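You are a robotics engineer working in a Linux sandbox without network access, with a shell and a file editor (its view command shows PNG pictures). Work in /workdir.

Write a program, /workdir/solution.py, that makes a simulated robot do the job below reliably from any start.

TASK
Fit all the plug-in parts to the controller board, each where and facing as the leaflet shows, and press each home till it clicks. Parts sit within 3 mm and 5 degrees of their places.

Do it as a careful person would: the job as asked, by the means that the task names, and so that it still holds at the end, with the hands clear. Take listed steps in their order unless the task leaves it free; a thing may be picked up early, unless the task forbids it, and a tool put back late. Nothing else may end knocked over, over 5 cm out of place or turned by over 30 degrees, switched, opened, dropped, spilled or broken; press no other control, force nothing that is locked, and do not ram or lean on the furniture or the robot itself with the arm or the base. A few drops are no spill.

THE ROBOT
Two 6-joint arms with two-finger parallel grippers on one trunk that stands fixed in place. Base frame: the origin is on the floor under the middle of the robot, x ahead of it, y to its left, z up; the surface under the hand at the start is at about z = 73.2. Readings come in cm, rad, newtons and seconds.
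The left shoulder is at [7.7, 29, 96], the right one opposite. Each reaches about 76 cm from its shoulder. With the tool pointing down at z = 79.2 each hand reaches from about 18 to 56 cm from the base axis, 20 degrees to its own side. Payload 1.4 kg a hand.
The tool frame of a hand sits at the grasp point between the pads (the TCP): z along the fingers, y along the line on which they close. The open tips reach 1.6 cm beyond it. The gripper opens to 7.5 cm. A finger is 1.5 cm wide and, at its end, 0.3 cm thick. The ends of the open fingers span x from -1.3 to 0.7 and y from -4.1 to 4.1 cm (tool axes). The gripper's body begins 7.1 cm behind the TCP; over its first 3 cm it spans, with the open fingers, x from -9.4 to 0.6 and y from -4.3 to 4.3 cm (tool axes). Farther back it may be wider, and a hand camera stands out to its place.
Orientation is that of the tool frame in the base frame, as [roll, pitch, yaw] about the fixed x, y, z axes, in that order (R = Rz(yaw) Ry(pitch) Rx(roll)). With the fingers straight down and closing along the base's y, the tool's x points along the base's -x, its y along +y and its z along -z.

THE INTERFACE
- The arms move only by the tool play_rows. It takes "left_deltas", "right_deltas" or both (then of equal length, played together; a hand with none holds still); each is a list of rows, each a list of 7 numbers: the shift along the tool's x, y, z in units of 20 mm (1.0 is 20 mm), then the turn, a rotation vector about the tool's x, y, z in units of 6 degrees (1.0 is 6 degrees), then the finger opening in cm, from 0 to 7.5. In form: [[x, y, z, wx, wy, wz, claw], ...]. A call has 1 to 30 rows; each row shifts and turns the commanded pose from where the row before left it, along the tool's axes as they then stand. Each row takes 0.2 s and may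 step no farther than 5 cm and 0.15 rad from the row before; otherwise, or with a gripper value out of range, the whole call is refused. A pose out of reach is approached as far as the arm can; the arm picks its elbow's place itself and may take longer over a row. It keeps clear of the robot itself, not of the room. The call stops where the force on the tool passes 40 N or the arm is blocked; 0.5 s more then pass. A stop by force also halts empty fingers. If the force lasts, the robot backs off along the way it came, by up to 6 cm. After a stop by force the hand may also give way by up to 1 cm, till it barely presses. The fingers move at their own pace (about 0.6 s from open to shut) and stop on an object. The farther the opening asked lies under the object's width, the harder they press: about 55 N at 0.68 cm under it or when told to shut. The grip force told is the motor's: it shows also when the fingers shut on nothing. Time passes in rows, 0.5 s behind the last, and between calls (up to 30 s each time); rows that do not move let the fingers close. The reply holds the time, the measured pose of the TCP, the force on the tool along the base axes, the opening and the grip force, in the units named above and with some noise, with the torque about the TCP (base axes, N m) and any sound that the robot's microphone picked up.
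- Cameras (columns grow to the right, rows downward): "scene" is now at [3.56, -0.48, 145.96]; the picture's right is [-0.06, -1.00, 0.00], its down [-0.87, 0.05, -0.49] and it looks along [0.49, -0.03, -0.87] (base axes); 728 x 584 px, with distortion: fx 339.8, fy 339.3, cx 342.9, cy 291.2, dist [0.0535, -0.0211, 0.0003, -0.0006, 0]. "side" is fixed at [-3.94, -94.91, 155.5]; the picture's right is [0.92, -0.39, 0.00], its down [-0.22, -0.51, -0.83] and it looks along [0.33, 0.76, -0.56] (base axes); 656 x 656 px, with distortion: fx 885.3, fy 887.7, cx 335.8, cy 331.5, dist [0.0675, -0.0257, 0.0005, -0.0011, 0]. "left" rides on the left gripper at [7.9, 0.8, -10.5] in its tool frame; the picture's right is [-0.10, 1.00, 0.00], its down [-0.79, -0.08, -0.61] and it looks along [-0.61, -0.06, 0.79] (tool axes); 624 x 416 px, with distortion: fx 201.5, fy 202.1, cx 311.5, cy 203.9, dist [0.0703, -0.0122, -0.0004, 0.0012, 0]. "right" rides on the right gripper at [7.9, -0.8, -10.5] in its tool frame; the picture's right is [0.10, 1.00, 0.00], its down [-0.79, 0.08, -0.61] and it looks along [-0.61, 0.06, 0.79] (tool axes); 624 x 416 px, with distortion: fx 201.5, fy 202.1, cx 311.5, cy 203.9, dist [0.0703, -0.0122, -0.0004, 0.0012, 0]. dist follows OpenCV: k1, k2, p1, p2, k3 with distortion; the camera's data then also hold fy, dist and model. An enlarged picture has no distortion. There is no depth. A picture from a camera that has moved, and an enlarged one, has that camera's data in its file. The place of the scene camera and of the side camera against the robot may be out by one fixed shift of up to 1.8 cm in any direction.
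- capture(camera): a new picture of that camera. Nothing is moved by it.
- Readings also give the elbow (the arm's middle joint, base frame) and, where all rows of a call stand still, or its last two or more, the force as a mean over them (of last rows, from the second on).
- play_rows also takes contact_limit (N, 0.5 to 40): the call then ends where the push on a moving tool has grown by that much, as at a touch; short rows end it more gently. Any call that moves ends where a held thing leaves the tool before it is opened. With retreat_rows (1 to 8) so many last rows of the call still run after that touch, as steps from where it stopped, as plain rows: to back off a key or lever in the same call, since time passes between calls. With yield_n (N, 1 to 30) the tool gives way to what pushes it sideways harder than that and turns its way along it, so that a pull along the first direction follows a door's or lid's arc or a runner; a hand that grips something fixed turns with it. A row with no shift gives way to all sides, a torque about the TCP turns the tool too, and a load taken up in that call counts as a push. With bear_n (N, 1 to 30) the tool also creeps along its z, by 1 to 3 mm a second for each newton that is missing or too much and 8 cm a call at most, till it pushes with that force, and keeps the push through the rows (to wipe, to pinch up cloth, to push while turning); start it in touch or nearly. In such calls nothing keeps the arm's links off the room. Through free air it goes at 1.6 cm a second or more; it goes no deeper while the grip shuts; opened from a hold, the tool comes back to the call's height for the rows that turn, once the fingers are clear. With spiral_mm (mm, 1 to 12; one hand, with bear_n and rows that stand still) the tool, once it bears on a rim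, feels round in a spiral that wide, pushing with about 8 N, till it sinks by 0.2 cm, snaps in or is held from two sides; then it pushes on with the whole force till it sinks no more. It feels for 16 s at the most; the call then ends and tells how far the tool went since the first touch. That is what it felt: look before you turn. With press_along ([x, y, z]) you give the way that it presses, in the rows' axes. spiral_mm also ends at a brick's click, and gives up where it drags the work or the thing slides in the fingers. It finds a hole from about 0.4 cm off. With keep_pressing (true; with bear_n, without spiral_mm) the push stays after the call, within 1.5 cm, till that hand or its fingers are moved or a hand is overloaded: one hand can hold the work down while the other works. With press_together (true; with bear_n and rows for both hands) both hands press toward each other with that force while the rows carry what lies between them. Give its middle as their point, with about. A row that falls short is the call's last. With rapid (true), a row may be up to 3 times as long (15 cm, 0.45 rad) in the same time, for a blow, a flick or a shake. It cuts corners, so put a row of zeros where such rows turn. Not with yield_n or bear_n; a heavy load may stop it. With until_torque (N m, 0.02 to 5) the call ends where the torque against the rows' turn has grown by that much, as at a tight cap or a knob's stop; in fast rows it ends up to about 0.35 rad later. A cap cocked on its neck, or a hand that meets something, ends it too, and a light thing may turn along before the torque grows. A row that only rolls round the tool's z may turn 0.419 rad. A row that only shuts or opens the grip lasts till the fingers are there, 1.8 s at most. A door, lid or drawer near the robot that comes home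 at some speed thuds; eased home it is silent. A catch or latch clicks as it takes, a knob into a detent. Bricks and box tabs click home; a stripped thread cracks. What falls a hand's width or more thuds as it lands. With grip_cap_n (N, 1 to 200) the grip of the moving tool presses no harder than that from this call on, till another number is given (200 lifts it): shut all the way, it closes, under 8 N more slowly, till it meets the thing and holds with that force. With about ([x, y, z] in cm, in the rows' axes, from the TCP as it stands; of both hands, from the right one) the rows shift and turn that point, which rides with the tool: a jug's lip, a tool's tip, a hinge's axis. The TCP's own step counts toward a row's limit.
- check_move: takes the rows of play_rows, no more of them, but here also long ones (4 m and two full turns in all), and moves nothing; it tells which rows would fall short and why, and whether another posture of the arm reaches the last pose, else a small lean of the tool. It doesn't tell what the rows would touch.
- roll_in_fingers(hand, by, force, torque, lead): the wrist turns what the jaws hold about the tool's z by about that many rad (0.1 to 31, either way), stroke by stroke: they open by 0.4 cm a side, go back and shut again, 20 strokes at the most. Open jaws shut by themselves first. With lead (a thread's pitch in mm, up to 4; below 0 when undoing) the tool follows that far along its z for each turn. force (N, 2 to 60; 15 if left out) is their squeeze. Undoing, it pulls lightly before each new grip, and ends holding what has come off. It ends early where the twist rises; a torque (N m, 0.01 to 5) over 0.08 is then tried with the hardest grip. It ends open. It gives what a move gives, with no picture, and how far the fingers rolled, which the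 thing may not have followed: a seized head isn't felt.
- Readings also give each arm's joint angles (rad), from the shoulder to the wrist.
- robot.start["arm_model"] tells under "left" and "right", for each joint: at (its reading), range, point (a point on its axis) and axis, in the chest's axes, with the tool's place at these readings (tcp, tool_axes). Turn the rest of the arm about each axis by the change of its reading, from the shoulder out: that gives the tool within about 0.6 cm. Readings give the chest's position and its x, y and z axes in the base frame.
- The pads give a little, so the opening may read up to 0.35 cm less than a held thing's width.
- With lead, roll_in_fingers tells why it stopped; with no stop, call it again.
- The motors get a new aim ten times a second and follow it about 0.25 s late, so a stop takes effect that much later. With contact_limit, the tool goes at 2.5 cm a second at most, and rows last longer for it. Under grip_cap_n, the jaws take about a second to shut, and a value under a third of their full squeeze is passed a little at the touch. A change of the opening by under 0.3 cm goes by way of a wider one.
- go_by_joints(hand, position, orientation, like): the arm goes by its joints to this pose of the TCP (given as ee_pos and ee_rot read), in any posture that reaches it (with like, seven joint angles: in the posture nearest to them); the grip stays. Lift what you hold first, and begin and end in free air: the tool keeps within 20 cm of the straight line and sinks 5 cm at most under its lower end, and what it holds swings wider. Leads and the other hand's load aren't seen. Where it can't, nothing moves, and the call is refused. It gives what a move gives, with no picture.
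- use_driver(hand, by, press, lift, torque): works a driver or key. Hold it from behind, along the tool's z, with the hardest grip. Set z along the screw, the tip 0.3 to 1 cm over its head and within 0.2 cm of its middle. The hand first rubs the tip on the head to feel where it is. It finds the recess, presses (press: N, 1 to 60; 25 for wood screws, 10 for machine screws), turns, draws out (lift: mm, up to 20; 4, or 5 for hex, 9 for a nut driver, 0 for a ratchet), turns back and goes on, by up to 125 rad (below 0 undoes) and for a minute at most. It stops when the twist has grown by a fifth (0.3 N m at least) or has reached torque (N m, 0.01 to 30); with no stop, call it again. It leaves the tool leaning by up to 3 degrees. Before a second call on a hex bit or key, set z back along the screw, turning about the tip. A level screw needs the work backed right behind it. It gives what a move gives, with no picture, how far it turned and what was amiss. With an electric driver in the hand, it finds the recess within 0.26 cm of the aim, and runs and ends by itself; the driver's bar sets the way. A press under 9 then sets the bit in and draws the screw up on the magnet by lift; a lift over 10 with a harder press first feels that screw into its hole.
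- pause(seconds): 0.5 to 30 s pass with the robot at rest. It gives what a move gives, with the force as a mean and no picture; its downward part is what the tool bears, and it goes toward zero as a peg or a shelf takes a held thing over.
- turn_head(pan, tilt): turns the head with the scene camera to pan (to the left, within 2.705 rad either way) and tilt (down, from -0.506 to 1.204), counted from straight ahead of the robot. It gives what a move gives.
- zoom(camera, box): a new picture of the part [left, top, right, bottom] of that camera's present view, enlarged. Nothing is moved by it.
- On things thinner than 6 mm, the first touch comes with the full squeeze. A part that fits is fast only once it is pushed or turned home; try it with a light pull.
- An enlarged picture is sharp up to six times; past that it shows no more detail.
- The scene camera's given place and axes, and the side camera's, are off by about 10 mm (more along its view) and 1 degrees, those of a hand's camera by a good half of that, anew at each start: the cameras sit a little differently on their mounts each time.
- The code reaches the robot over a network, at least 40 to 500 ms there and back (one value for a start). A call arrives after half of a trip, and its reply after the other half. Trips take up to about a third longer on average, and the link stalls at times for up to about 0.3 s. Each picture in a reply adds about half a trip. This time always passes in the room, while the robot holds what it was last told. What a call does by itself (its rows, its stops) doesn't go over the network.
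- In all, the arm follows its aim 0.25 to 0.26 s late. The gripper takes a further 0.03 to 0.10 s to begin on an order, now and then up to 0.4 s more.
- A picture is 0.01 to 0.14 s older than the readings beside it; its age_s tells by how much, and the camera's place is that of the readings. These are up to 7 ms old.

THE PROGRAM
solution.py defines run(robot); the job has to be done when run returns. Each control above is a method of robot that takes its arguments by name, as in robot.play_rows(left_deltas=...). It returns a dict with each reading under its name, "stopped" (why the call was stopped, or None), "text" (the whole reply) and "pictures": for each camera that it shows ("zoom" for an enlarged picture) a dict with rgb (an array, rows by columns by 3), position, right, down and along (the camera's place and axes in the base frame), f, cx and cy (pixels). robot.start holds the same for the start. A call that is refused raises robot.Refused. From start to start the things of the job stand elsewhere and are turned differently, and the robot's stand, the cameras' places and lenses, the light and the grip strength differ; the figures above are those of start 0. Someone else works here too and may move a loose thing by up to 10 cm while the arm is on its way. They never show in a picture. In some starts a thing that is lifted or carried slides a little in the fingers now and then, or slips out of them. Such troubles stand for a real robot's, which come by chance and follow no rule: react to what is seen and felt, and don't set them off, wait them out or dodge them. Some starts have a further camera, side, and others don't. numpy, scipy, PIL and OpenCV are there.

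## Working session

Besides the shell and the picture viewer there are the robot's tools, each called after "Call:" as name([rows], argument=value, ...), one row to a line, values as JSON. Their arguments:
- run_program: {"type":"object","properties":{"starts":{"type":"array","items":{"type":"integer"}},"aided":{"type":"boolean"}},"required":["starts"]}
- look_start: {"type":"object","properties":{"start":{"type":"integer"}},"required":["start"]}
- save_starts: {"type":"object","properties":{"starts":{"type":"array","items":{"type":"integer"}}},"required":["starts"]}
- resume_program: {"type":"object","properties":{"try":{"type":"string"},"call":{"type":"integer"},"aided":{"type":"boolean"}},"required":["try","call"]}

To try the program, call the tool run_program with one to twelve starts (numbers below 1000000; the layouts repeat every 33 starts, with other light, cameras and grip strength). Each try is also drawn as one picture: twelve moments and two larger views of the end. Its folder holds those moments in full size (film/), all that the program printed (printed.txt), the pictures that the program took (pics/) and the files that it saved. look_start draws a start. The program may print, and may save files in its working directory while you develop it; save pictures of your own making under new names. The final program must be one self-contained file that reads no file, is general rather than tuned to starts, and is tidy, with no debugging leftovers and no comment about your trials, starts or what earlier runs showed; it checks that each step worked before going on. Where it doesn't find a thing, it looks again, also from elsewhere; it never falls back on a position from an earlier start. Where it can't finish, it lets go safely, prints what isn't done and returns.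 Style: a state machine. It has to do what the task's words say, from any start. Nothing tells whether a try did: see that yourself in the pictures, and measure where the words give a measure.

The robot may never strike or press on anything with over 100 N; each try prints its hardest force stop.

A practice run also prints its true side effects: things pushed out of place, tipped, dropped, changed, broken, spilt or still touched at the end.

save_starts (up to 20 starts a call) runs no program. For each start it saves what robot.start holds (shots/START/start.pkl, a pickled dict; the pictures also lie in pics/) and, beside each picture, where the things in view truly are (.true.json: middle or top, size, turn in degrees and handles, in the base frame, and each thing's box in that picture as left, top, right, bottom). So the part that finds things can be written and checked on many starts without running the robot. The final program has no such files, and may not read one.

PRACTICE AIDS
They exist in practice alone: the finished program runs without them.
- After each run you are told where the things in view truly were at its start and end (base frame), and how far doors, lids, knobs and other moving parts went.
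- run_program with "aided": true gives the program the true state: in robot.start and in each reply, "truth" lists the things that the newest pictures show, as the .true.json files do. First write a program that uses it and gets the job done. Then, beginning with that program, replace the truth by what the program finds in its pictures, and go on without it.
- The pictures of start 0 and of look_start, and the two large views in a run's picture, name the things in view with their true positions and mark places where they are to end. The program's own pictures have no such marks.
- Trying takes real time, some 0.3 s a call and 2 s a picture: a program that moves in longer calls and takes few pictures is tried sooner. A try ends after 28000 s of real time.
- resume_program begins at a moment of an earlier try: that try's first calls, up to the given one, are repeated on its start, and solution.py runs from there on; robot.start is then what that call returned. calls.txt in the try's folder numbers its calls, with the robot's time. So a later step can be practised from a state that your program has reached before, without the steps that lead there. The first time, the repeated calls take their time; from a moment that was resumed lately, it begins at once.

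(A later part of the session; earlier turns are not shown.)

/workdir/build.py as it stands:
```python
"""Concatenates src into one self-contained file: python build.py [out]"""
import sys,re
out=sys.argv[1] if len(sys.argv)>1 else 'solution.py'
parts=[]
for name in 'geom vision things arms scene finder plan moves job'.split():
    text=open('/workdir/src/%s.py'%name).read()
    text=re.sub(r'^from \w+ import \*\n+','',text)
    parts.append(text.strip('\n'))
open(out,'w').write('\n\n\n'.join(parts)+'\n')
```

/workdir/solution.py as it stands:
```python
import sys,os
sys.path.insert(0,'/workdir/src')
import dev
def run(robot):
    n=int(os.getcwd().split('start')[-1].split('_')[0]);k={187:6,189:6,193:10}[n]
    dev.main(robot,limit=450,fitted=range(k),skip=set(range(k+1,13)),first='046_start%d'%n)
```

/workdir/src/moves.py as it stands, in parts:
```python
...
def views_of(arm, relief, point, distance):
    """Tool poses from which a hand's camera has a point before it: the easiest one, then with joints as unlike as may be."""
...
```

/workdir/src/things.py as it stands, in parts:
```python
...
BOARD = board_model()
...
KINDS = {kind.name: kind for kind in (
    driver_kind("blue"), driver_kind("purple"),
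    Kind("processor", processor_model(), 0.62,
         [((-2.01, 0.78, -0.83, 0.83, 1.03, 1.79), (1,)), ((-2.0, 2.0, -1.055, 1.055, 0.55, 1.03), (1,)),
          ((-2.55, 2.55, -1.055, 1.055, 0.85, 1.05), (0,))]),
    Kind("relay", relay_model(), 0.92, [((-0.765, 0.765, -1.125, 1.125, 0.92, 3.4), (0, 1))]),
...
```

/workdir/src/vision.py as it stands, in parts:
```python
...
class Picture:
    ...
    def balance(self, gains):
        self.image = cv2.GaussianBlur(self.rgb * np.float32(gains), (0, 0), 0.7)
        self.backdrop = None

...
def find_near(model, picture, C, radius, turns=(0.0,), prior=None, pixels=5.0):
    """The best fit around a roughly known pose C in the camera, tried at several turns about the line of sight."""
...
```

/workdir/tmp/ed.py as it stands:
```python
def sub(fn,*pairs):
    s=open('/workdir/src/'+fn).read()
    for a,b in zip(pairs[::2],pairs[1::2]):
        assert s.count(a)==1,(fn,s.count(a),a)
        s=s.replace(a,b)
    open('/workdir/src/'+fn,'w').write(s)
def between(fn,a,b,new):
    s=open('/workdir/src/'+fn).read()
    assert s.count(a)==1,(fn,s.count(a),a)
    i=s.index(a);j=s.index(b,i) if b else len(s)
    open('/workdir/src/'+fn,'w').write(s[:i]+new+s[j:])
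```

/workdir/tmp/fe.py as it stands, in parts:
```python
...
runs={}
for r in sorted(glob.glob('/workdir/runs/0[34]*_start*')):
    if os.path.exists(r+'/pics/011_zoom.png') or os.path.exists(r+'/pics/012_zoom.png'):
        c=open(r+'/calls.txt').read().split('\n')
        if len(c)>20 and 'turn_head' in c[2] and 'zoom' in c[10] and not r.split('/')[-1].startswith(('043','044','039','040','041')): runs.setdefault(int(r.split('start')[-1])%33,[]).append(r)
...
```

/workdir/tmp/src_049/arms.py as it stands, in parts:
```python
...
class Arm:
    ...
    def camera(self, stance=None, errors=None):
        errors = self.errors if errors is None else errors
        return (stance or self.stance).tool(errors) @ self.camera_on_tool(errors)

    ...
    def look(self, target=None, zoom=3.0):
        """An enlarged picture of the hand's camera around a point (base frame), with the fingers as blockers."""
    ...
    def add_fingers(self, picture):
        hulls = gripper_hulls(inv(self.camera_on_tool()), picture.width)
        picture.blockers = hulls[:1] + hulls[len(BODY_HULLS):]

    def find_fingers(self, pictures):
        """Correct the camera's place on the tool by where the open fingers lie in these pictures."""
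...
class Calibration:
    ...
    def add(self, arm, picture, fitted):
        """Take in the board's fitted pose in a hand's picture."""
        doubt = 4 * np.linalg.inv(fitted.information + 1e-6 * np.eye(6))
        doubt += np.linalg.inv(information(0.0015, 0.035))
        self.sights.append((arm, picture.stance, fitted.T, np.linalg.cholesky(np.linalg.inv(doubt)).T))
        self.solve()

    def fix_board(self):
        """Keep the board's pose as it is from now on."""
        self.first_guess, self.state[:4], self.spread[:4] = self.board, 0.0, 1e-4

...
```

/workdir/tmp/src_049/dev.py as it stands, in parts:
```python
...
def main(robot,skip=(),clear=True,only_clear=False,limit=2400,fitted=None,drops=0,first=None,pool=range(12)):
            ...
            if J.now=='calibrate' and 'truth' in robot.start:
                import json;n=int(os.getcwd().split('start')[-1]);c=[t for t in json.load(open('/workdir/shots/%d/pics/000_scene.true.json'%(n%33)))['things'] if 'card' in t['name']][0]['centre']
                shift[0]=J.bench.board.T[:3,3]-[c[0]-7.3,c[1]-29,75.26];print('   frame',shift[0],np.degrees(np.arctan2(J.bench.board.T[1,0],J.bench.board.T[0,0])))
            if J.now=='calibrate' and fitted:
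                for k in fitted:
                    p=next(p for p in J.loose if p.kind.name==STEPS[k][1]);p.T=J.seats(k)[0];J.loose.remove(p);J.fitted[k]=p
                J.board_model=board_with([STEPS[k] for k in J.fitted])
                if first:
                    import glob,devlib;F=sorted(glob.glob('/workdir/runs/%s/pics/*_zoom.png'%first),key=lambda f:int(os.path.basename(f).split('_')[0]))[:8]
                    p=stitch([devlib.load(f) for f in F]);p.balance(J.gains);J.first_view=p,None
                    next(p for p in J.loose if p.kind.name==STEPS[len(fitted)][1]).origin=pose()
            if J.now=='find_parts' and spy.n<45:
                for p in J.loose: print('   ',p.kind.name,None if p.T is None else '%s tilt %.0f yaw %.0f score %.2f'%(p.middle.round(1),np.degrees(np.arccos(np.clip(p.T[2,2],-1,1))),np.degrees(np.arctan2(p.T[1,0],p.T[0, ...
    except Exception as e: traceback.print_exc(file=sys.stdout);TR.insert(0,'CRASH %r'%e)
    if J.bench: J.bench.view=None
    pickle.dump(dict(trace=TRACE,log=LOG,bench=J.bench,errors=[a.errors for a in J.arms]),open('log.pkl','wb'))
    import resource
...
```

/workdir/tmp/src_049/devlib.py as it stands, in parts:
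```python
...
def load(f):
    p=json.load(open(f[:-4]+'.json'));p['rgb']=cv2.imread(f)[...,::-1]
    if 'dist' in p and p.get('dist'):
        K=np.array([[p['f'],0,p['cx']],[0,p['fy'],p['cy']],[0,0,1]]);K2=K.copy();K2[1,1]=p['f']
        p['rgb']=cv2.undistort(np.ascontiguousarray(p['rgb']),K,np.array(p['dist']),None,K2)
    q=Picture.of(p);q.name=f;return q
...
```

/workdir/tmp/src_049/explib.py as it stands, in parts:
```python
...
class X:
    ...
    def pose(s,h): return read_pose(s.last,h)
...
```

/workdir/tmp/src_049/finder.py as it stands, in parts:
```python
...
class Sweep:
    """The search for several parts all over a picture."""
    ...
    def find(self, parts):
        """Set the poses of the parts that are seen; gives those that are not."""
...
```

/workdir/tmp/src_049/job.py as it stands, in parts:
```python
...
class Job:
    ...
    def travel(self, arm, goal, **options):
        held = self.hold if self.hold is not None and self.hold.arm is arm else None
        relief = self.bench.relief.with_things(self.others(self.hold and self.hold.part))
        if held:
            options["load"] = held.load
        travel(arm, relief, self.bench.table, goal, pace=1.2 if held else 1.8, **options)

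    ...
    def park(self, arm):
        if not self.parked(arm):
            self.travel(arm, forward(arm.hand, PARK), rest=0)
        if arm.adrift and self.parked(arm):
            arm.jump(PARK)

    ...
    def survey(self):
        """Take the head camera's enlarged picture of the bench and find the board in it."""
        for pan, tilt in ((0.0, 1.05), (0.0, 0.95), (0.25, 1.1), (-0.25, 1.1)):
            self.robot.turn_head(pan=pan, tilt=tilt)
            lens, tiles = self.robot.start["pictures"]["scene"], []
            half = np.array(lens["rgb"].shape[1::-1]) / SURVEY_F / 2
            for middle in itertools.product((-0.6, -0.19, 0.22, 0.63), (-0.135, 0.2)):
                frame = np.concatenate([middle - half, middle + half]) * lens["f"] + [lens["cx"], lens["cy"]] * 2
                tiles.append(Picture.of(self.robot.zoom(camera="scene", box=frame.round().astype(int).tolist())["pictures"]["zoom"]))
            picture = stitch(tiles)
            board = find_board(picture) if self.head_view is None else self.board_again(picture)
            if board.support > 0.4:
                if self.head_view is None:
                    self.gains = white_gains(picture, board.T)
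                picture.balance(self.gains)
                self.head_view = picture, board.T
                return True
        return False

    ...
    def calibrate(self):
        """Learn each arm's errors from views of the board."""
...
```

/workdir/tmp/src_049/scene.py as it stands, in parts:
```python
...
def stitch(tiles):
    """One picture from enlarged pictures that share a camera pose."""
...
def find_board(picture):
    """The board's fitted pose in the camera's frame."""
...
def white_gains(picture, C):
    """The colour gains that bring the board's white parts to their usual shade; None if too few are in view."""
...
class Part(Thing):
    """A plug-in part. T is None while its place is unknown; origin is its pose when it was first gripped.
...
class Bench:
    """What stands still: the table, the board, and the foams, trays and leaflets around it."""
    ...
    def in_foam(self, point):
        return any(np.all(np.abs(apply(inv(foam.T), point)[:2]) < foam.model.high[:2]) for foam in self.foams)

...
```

```bash
cd /workdir; cat > tmp/e5.py <<'E'
exec(open('/workdir/tmp/ed.py').read())
between('job.py',"    def calibrate(self):","        self.calibration.fix_board()",'''    def calibrate(self):
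        """Learn each arm's errors from four views of the board: clear ones, or else the best of those that glare or blur has dimmed."""
        def learn(picture, got):
            self.calibration.add(arm, picture, got)
            gains.append(white_gains(picture, got.T))
            arm.gains = np.median([g for g in gains if g is not None] or [1.0], axis=0)

        for arm in self.arms:
            gains, dim = [], []
            for k, view in enumerate(views_of(arm, self.bench.relief, self.bench.board.T[:3, 3], 27)):
                self.travel(arm, view, rest=2)
                picture = arm.look(None, 2.4)
                if k == 0:
                    arm.find_fingers([picture])
                    arm.add_fingers(picture)
                radius, turns = (30, (0,)) if len(gains) > 1 else (90, (0, -0.06, 0.06, -0.12, 0.12))
                got = find_near(BOARD, picture, inv(arm.camera()) @ self.calibration.board, radius, turns)
                if got.support > 0.5:
                    learn(picture, got)
                elif got.support > 0.32:
                    dim.append((picture, got))
                if len(gains) == 4:
                    break
            for picture, got in sorted(dim, key=lambda d: -d[1].support)[:4 - len(gains)]:
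                learn(picture, got)
            self.park(arm)
''')
E
python tmp/e5.py; grep -n "def look" -A22 src/arms.py; cat > tmp/fc.py <<'E'
"""card only, head finder on first surveys"""
import sys,os;sys.path.insert(0,'/workdir/src')
from devlib import *
from job import *
cv2.setNumThreads(1);runs={}
for r in sorted(glob.glob('/workdir/runs/0[34]*_start*')):
    if os.path.exists(r+'/pics/011_zoom.png') and not r.split('/')[-1].startswith(('043','044','039','040','041','047','048','049')):
        c=open(r+'/calls.txt').read().split('\n')
        if len(c)>20 and 'turn_head' in c[2] and 'zoom' in c[10]: runs[int(r.split('start')[-1])%33]=r
out=[]
for lay in sorted(runs)[int(sys.argv[1])::2]:
    r=runs[lay];F=sorted(glob.glob(r+'/pics/*_zoom.png'),key=lambda f:int(os.path.basename(f).split('_')[0]))[:8]
    p=stitch([load(f) for f in F]);b=find_board(p);p.balance(white_gains(p,b.T))
    T=p.T@b.T;board=pose(rz(math.atan2(T[1,0],T[0,0])),(*T[:2,3],75.26));bench=Bench(p,board@inv(b.T),board)
    q=Part(KINDS['card']);Sweep(p,board@inv(b.T),bench,[],85.).find([q])
    out.append('%d:'%lay+('NONE' if q.T is None else '%.2f/t%.0f/y%.0f%s'%(q.score,np.degrees(np.arccos(q.T[2,2])),np.degrees(np.arctan2(q.T[1,0],q.T[0,0])),'' if bench.in_foam(q.middle) else ' OUT')))
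print(' '.join(out))
E
(timeout 280 python tmp/fc.py 0 > tmp/o1.txt &) ; timeout 280 python tmp/fc.py 1; sleep 8; cat tmp/o1.txt
```

```text
253:    def look(self, target=None, zoom=3.0):
254-        """An enlarged picture of the hand's camera around a point (base frame), with the fingers as blockers."""
255-        f, centre = self.lens
256-        if target is not None:
257-            P = apply(inv(self.camera()), target)
258-            centre = centre + f * P[:2] / P[2]
259-        half = HAND_PICTURE / zoom / 2
260-        centre = np.clip(centre, half, HAND_PICTURE - half)
261-        frame = np.concatenate([centre - half, centre + half]).round().astype(int).tolist()
262-        reply = self.robot.zoom(camera=self.hand, box=frame)
263-        self.sounds += str(reply.get("heard", ""))
264-        picture = Picture.of(reply["pictures"]["zoom"])
265-        picture.balance(self.gains)
266-        self.stance = Stance(self.hand, inverse(self.hand, picture.T @ inv(self.told_mount)), self.aim)
267-        picture.stance, picture.width = self.stance, self.width
268-        self.add_fingers(picture)
269-        return picture
270-
271-    def add_fingers(self, picture):
272-        hulls = gripper_hulls(inv(self.camera_on_tool()), picture.width)
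273-        picture.blockers = hulls[:1] + hulls[len(BODY_HULLS):]
274-
275-    def find_fingers(self, pictures):
1:0.94/t94/y152 OUT 3:1.47/t1/y-90 5:1.36/t1/y-91 7:1.29/t1/y-91 9:1.30/t1/y-90 11:1.38/t1/y-90 13:1.36/t1/y-90 15:1.31/t1/y-90 17:1.39/t1/y-90 19:1.27/t1/y-91 21:1.36/t1/y-90 23:1.48/t2/y-90 25:1.26/t1/y-90 27:1.24/t1/y-90 29:1.44/t1/y-89 31:1.42/t1/y-90
```

```bash
cd /workdir; cat tmp/o1.txt; grep -n "dim" src/job.py | head; sed -i 's#sys.path.insert(0,./workdir/src.)#sys.path.insert(0,os.environ.get("SRC","/workdir/src"))#; s#sorted(runs)\[int(sys.argv\[1\])::2\]#(sorted(runs)[int(sys.argv[1])::2] if len(sys.argv)==2 else map(int,sys.argv[2:]))#' tmp/fc.py; SRC=/workdir/tmp/src_046 timeout 100 python tmp/fc.py 0 1 3 19; timeout 100 python tmp/fc.py 0 1
```

```text
0:0.86/t90/y55 OUT 2:1.24/t1/y-90 4:1.46/t1/y-90 6:0.83/t84/y-153 OUT 8:1.36/t1/y-92 10:1.34/t1/y-90 12:0.79/t90/y62 14:1.45/t2/y-90 16:1.46/t1/y-90 18:0.75/t90/y59 20:1.38/t1/y-90 22:1.36/t1/y-91 24:1.30/t1/y-91 26:1.47/t1/y-91 28:0.70/t90/y179 OUT 30:1.58/t1/y-89 32:1.36/t1/y-90
131:        """Learn each arm's errors from four views of the board: clear ones, or else the best of those that glare or blur has dimmed."""
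138:            gains, dim = [], []
150:                    dim.append((picture, got))
153:            for picture, got in sorted(dim, key=lambda d: -d[1].support)[:4 - len(gains)]:
1:1.09/t74/y-173 3:1.48/t1/y-90 19:1.27/t1/y-91
1:0.94/t94/y152 OUT
```

```bash
cd /workdir; ls; ls tmp | head -80; cat tmp/fc.py; diff -r src tmp/src_046 | head -400
```

```text
build.py
crop.py
dump.py
f1.py
k1.py
k2.py
k3.py
k4.py
kin_test.py
lg.sh
loc.py
ls.sh
mb.py
mb2.py
mh.py
mkdev.sh
mont.py
mp.py
pics
pics.py
runs
shots
solution.py
src
start0
stats.py
t1.py
t2.py
t3.py
t4.py
t5.py
t6.py
tmp
tr.py
view.py
a.jpg
b.jpg
base.txt
board.pkl
board2.pkl
body.pkl
built.py
c.jpg
c1.py
cases.py
ck.py
ck2.py
d1.py
d187.jpg
d189.jpg
d193.jpg
d2.py
d3.py
d4.py
d5.py
d6.py
d7.py
d8.py
d9.py
e1.py
e10.py
e11.py
e12.py
e2.py
e3.py
e4.py
e40.py
e41.py
e5.py
e50.py
e51.py
e52.py
e53.py
e54.py
e6.py
e7.py
e8.py
e9.py
ed.py
f5.py
f6.py
f7.py
f8.py
fc.py
fe.py
ff.py
found0.pkl
found1.pkl
found10.pkl
found11.pkl
found13.pkl
found17.pkl
found2.pkl
found27.pkl
found3.pkl
found4.pkl
found5.pkl
found6.pkl
found7.pkl
found8.pkl
found9.pkl
g1.py
h1.py
h2.py
h3.py
h4.py
h5.py
h6.py
h7.py
k1.pkl
l2.py
lag.py
m.jpg
m1.jpg
m2.jpg
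"""card only, head finder on first surveys"""
import sys,os;sys.path.insert(0,os.environ.get("SRC","/workdir/src"))
from devlib import *
from job import *
cv2.setNumThreads(1);runs={}
for r in sorted(glob.glob('/workdir/runs/0[34]*_start*')):
    if os.path.exists(r+'/pics/011_zoom.png') and not r.split('/')[-1].startswith(('043','044','039','040','041','047','048','049')):
        c=open(r+'/calls.txt').read().split('\n')
        if len(c)>20 and 'turn_head' in c[2] and 'zoom' in c[10]: runs[int(r.split('start')[-1])%33]=r
out=[]
for lay in (sorted(runs)[int(sys.argv[1])::2] if len(sys.argv)==2 else map(int,sys.argv[2:])):
    r=runs[lay];F=sorted(glob.glob(r+'/pics/*_zoom.png'),key=lambda f:int(os.path.basename(f).split('_')[0]))[:8]
    p=stitch([load(f) for f in F]);b=find_board(p);p.balance(white_gains(p,b.T))
    T=p.T@b.T;board=pose(rz(math.atan2(T[1,0],T[0,0])),(*T[:2,3],75.26));bench=Bench(p,board@inv(b.T),board)
    q=Part(KINDS['card']);Sweep(p,board@inv(b.T),bench,[],85.).find([q])
    out.append('%d:'%lay+('NONE' if q.T is None else '%.2f/t%.0f/y%.0f%s'%(q.score,np.degrees(np.arccos(q.T[2,2])),np.degrees(np.arctan2(q.T[1,0],q.T[0,0])),'' if bench.in_foam(q.middle) else ' OUT')))
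print(' '.join(out))
Binary files src/__pycache__/dev.cpython-313.pyc and tmp/src_046/__pycache__/dev.cpython-313.pyc differ
Only in src/__pycache__: devlib.cpython-313.pyc
Binary files src/__pycache__/finder.cpython-313.pyc and tmp/src_046/__pycache__/finder.cpython-313.pyc differ
Binary files src/__pycache__/geom.cpython-313.pyc and tmp/src_046/__pycache__/geom.cpython-313.pyc differ
Binary files src/__pycache__/job.cpython-313.pyc and tmp/src_046/__pycache__/job.cpython-313.pyc differ
Binary files src/__pycache__/moves.cpython-313.pyc and tmp/src_046/__pycache__/moves.cpython-313.pyc differ
Binary files src/__pycache__/plan.cpython-313.pyc and tmp/src_046/__pycache__/plan.cpython-313.pyc differ
Binary files src/__pycache__/scene.cpython-313.pyc and tmp/src_046/__pycache__/scene.cpython-313.pyc differ
Binary files src/__pycache__/things.cpython-313.pyc and tmp/src_046/__pycache__/things.cpython-313.pyc differ
diff -r src/dev.py tmp/src_046/dev.py
34c34
< def main(robot,skip=(),clear=True,only_clear=False,limit=2400,fitted=None,drops=0,first=None,pool=range(12)):
---
> def main(robot,skip=(),clear=True,only_clear=False,limit=2400,fitted=None,drops=0):
87c87
<     rng=np.random.default_rng(int(os.getcwd().split('start')[-1])+1000*drops);todo=set(rng.choice([k for k in pool if k not in skip],drops,replace=False).tolist())
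---
>     rng=np.random.default_rng(int(os.getcwd().split('start')[-1])+1000*drops);todo=set(rng.choice([k for k in range(12) if k not in skip],drops,replace=False).tolist())
110,113d109
<                 if first:
<                     import glob,devlib;F=sorted(glob.glob('/workdir/runs/%s/pics/*_zoom.png'%first),key=lambda f:int(os.path.basename(f).split('_')[0]))[:8]
<                     p=stitch([devlib.load(f) for f in F]);p.balance(J.gains);J.first_view=p,None
<                     next(p for p in J.loose if p.kind.name==STEPS[len(fitted)][1]).origin=pose()
diff -r src/finder.py tmp/src_046/finder.py
143,144c143
<                 white = np.minimum(self.gains[2 * WHITE + upper], (level - 60) / 25 * visible)
<                 self.gains[2 * WHITE + upper] = np.maximum(white, 1.5 * light - 0.5 * visible)
---
>                 self.gains[2 * WHITE + upper] = np.maximum(self.gains[2 * WHITE + upper], 1.5 * light - 0.5 * visible)
230,231c229,230
<     def best(self, fallen):
<         """The best sighting. A part mostly lies on one of its sides; among other things it may lie any way, above all if it has fallen."""
---
>     def best(self):
>         """The best sighting. A part mostly lies on one of its sides; among other things it may lie any way."""
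234c233
<             return top.edges < least + 0.2 * (fallen and self.crowded) and top.score > 0.25
---
>             return top.edges < least and top.score > 0.25
265,272c264
<         self.allowed, self.changed = (np.abs(x) < 52) & (y > -23) & (P[..., 0] < 78), None
< 
<     def compare(self, earlier):
<         """Note where the picture differs from an earlier one of the same view, but for the arms at its lower edge."""
<         if np.array_equal(earlier.size, self.picture.size) and angle_between(earlier.T, self.picture.T) < 0.002:
<             differs = np.abs(self.picture.sample(self.seen.uv) - earlier.sample(self.seen.uv)).max(2) > 25
<             patches = cv2.connectedComponents(cv2.dilate(differs.astype(np.uint8), np.ones((5, 5))))[1]
<             self.changed = (patches > 0) & ~np.isin(patches, patches[-8:])
---
>         self.allowed = (np.abs(x) < 52) & (y > -23) & (P[..., 0] < 78)
291,298c283,284
<     def pixels(self, part, thorough):
<         """Where to search for a part: first where something has changed, and for a drab one in the foams.
<         One that has been handled can lie only there, or where it came from."""
<         kind, regions = part.kind, [self.allowed]
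<         if self.changed is not None and part.handled:
<             regions = [self.allowed & (self.changed | within(self.picture, kind.model, inv(self.camera) @ part.origin, self.seen.uv))]
<         elif self.changed is not None:
<             regions.insert(0, self.allowed & self.changed)
---
>     def pixels(self, kind, thorough):
>         """Where to search for a kind of part; for a drab one in the foams first."""
300c286
<         tries = [(shares, region, 3 + thorough) for region in regions for shares in (plain if thorough else [kind.shares])]
---
>         tries = [(shares, self.allowed, 4) for shares in plain] if thorough else [(kind.shares, self.allowed, 3)]
302c288
<             tries.insert(0, (plain[0], regions[-1] & self.seen.foam, 1))
---
>             tries.insert(0, (plain[0], self.allowed & self.seen.foam, 1))
310,311c296,297
<         for pixel in self.pixels(part, thorough):
<             sighting = Search(part.kind, self.picture, self.camera, pixel, self.bench, self.known).best(part.handled)
---
>         for pixel in self.pixels(part.kind, thorough):
>             sighting = Search(part.kind, self.picture, self.camera, pixel, self.bench, self.known).best()
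diff -r src/job.py tmp/src_046/job.py
18c18
<         self.bench = self.calibration = self.board_model = self.head_view = self.first_view = None
---
>         self.bench = self.calibration = self.board_model = self.head_view = None
123c123
<         picture, C = self.first_view = self.head_view
---
>         picture, C = self.head_view
131,136c131
<         """Learn each arm's errors from four views of the board: clear ones, or else the best of those that glare or blur has dimmed."""
<         def learn(picture, got):
<             self.calibration.add(arm, picture, got)
<             gains.append(white_gains(picture, got.T))
<             arm.gains = np.median([g for g in gains if g is not None] or [1.0], axis=0)
< 
---
>         """Learn each arm's errors from views of the board."""
138c133
<             gains, dim = [], []
---
>             good, gains = 0, []
145,146c140,141
<                 radius, turns = (30, (0,)) if len(gains) > 1 else (90, (0, -0.06, 0.06, -0.12, 0.12))
<                 got = find_near(BOARD, picture, inv(arm.camera()) @ self.calibration.board, radius, turns)
---
>                 turns = (0,) if good > 1 else (0, -0.06, 0.06, -0.12, 0.12)
>                 got = find_near(BOARD, picture, inv(arm.camera()) @ self.calibration.board, 30 if good > 1 else 90, turns)
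148,151c143,146
<                     learn(picture, got)
<                 elif got.support > 0.32:
<                     dim.append((picture, got))
<                 if len(gains) == 4:
---
>                     self.calibration.add(arm, picture, got)
>                     gains.append(white_gains(picture, got.T))
>                     good += 1
>                 if good == 4:
153,154c148
<             for picture, got in sorted(dim, key=lambda d: -d[1].support)[:4 - len(gains)]:
<                 learn(picture, got)
---
>             arm.gains = np.median([g for g in gains if g is not None] or [1.0], axis=0)
171,172d164
<         if self.head_view is not self.first_view:
<             sweep.compare(self.first_view[0])
184c176
<         self.tries[self.step] += 3
---
>         self.tries[self.step] += 2
271,272c263
<             blind = part.score > Sweep.SURE and self.over_board(part, 0.0) and self.planner.unseen(grasp)[0] > 0.6
<             self.seen = self.locate_by_board(arm) if blind else locate(arm, part, self.bench, self.others(part))
---
>             self.seen = locate(arm, part, self.bench, self.others(part))
287,292d277
<     def locate_by_board(self, arm):
<         """Where a hand's camera would see a part that is hidden from it, going by the board on which it lies."""
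<         part, board = self.part, self.bench.board.T
<         got = board_in(self.board_model, arm.look(part.middle, 3.0), inv(arm.camera()) @ board, apply(inv(board), part.middle), 0.8)
<         return arm.camera() @ got.T @ inv(board) @ part.T if got.support > 0.4 else None
< 
365d349
<         part.origin = part.origin if part.handled else part.T
diff -r src/moves.py tmp/src_046/moves.py
125,126c125
<     axes = kept.T[:3, 2::-1].T[:1 + (part.kind.drab and part.kind.thin)]
<     found = [kept] + [search.polish(turned(kept.T, math.pi * axis, apply(kept.T, model.centre)), False) for axis in axes]
---
>     found = [kept, search.polish(turned(kept.T, math.pi * kept.T[:3, 2], apply(kept.T, model.centre)), False)]
130c129
<         for pixel in [picture.project(apply(V, part.middle))] + list(sweep.pixels(part, False))[:2]:
---
>         for pixel in [picture.project(apply(V, part.middle))] + list(sweep.pixels(part.kind, False))[:2]:
132c131
<             fresh = search.best(part.handled)
---
>             fresh = search.best()
diff -r src/plan.py tmp/src_046/plan.py
189,204d188
<     def unseen(self, grasps):
<         """For each grasp: the share of the part that the things around it hide from a hand that is about to close in."""
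<         T, model = self.part.T, self.part.model
<         points = apply(T, (model.outline + model.centre) / 2)
<         points[:, 2] = np.maximum(points[:, 2], self.relief.at(points, 0.1) + 0.1)
<         sights = (T @ grasps.G)[:, None, :3] @ np.append(CAMERA_PLACE - (0, 0, BACK_OFF), 1) - points
<         ways = points + np.linspace(0.02, 0.26, 13)[:, None, None, None] * sights
<         return (self.relief.at(ways) > ways[..., 2]).any(0).mean(1)
< 
<     def first_costs(self, arm, grasps):
<         """The costs of gripping the part where it lies."""
<         costs = self.costs(arm, grasps, self.part.T)
<         k = np.flatnonzero(np.isfinite(costs))
<         costs[k] += 8 * np.maximum(self.unseen(grasps[k]) - 0.5, 0)
<         return costs
< 
351,352c335,337
<         return self.plan([(arm, self.grasps, self.first_costs(arm, self.grasps) + (bias(arm, self.grasps) if bias else 0))
<                           for arm in self.arms], self.part.T)
---
>         T = self.part.T
>         return self.plan([(arm, self.grasps, self.costs(arm, self.grasps, T) + (bias(arm, self.grasps) if bias else 0))
>                           for arm in self.arms], T)
378c363
<             costs = self.first_costs(arm, grasps)
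---
>             costs = self.costs(arm, grasps, T)
diff -r src/scene.py tmp/src_046/scene.py
124,126c124,125
<     """A plug-in part. T is None while its place is unknown; origin is its pose when it was first gripped.
<     A miss is a place where a hand's camera didn't find it, and that camera's place; after two,
<     and two more for each search in vain, that place is left out.
---
>     """A plug-in part. T is None while its place is unknown. A miss is a place where a hand's camera didn't find it,
>     and that camera's place; after two, and two more for each search in vain, that place is left out.
131c130
<         self.kind, self.score, self.moves, self.searches, self.origin = kind, 0.0, 0, 0, None
---
>         self.kind, self.score, self.moves, self.searches = kind, 0.0, 0, 0
133,136d131
< 
<     @property
<     def handled(self):
<         return self.origin is not None
diff -r src/things.py tmp/src_046/things.py
66,67c66
<     return Model([box(0, 0, 2.37, 0.204, 0, 3.16, "black"), (-1.03, 1.03, -0.106, 0, 1.33, 3.05, "white"),
<                   (-1.18, 1.18, 0.09, 0.104, 1.15, 1.2, "seam", 0.6)])
---
>     return Model([box(0, 0, 2.37, 0.204, 0, 3.16, "black"), (-1.03, 1.03, -0.106, 0, 1.33, 3.05, "white")])
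diff -r src/vision.py tmp/src_046/vision.py
14d13
<     "seam": ((30, 30, 32), 0.2, 5.0),
```

```bash
cd /workdir; SRC=/workdir/tmp/src_046 timeout 250 python tmp/fc.py 0 0 6 12 18 28
```

```text
0:0.96/t137/y64 6:0.92/t42/y-105 12:0.89/t52/y-111 18:1.03/t130/y62 28:0.96/t35/y-97
```

```bash
cd /workdir; cat tmp/fe.py; python build.py; python tmp/unused.py; python -c "import solution; print('ok')"; wc -l solution.py; cp solution.py tmp/solution_050.py
```

```text
"""fe.py part nparts [src]: head finder on first surveys, against the truth"""
import sys,os
src=sys.argv[3] if len(sys.argv)>3 else '/workdir/src'
sys.path.insert(0,src)
from devlib import *
from job import *
import time
cv2.setNumThreads(1)
runs={}
for r in sorted(glob.glob('/workdir/runs/0[34]*_start*')):
    if os.path.exists(r+'/pics/011_zoom.png') or os.path.exists(r+'/pics/012_zoom.png'):
        c=open(r+'/calls.txt').read().split('\n')
        if len(c)>20 and 'turn_head' in c[2] and 'zoom' in c[10] and not r.split('/')[-1].startswith(('043','044','039','040','041')): runs.setdefault(int(r.split('start')[-1])%33,[]).append(r)
NAME={'driver':'driver','processor':'processor','relay':'relay','card':'card','plug':'plug','fuse':'fuse','bridge':'bridge'}
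for lay in sorted(runs)[int(sys.argv[1])::int(sys.argv[2])]:
    r=runs[lay][-1];F=sorted((f for f in glob.glob(r+'/pics/*_zoom.png')),key=lambda f:int(os.path.basename(f).split('_')[0]))[:8]
    p=stitch([load(f) for f in F]);b=find_board(p);p.balance(white_gains(p,b.T))
    th=json.load(open('/workdir/shots/%d/pics/000_scene.true.json'%lay))['things']
    c=[t for t in th if 'card' in t['name'] and 'memory' not in t['name']]
    T=p.T@b.T;board=pose(rz(math.atan2(T[1,0],T[0,0])),(*T[:2,3],75.26));bench=Bench(p,board@inv(b.T),board)
    parts=[Part(KINDS[n]) for _,n,_ in STEPS];t0=time.time();Sweep(p,board@inv(b.T),bench,[],85.).find(parts)
    rows=[]
    for q in parts:
        cand=[t for t in th if q.kind.name.split()[-1] in t['name'] and t['size'][0]<20]
        if q.T is None or not cand: rows.append((q,None,None));continue
        t=min(cand,key=lambda t:np.linalg.norm(np.array(t['centre'][:2])-q.middle[:2]));rows.append((q,t,np.array(t['centre'])-q.middle))
    shift=np.median([d for _,_,d in rows if d is not None],axis=0);out=[]
    for q,t,d in rows:
        if t is None: out.append('%s MISSING'%q.kind.name if q.T is None else '%s ?'%q.kind.name);continue
        tilt=np.degrees(np.arccos(np.clip(q.T[2,2],-1,1)));dy=(np.degrees(np.arctan2(q.T[1,0],q.T[0,0]))-t['yaw']+180)%360-180
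        if q.kind.reversible: dy=(dy+90)%180-90
        if np.linalg.norm((d-shift)[:2])>1.3 or abs(tilt-t.get('tilt',0))>20 or (tilt<30 and abs(dy)>20) or q.score<.95:
            out.append('%s d%.1f tilt %.0f/%.0f dyaw %.0f s%.2f'%(q.kind.name,np.linalg.norm((d-shift)[:2]),tilt,t.get('tilt',0),dy,q.score))
    print(lay,r.split('/')[-1],'%.0fs'%(time.time()-t0),'; '.join(out),flush=True)
[]
stored only set()
149
ok
3067 solution.py
```

```bash
cd /workdir; sed -e 's/for lay in sorted(runs)\[int(sys.argv\[1\])::int(sys.argv\[2\])\]:/for lay in map(int,sys.argv[1].split(",")):/' -e "s/('043','044','039','040','041')/('043','044','039','040','041','047','048','049')/" tmp/fe.py > tmp/fe2.py; (timeout 200 python tmp/fe2.py 0,1,6 x > tmp/fe_a.txt 2>&1 &) ; timeout 200 python tmp/fe2.py 12,18,28 x; sleep 10; cat tmp/fe_a.txt
```

```text
12 045_start144 11s green plug d4.8 tilt 0/0 dyaw -179 s1.48
18 045_start150 18s processor d0.2 tilt 0/0 dyaw -0 s0.95
28 046_start193 16s 
0 042_start99 12s 
1 045_start133 9s 
6 045_start138 9s 
```

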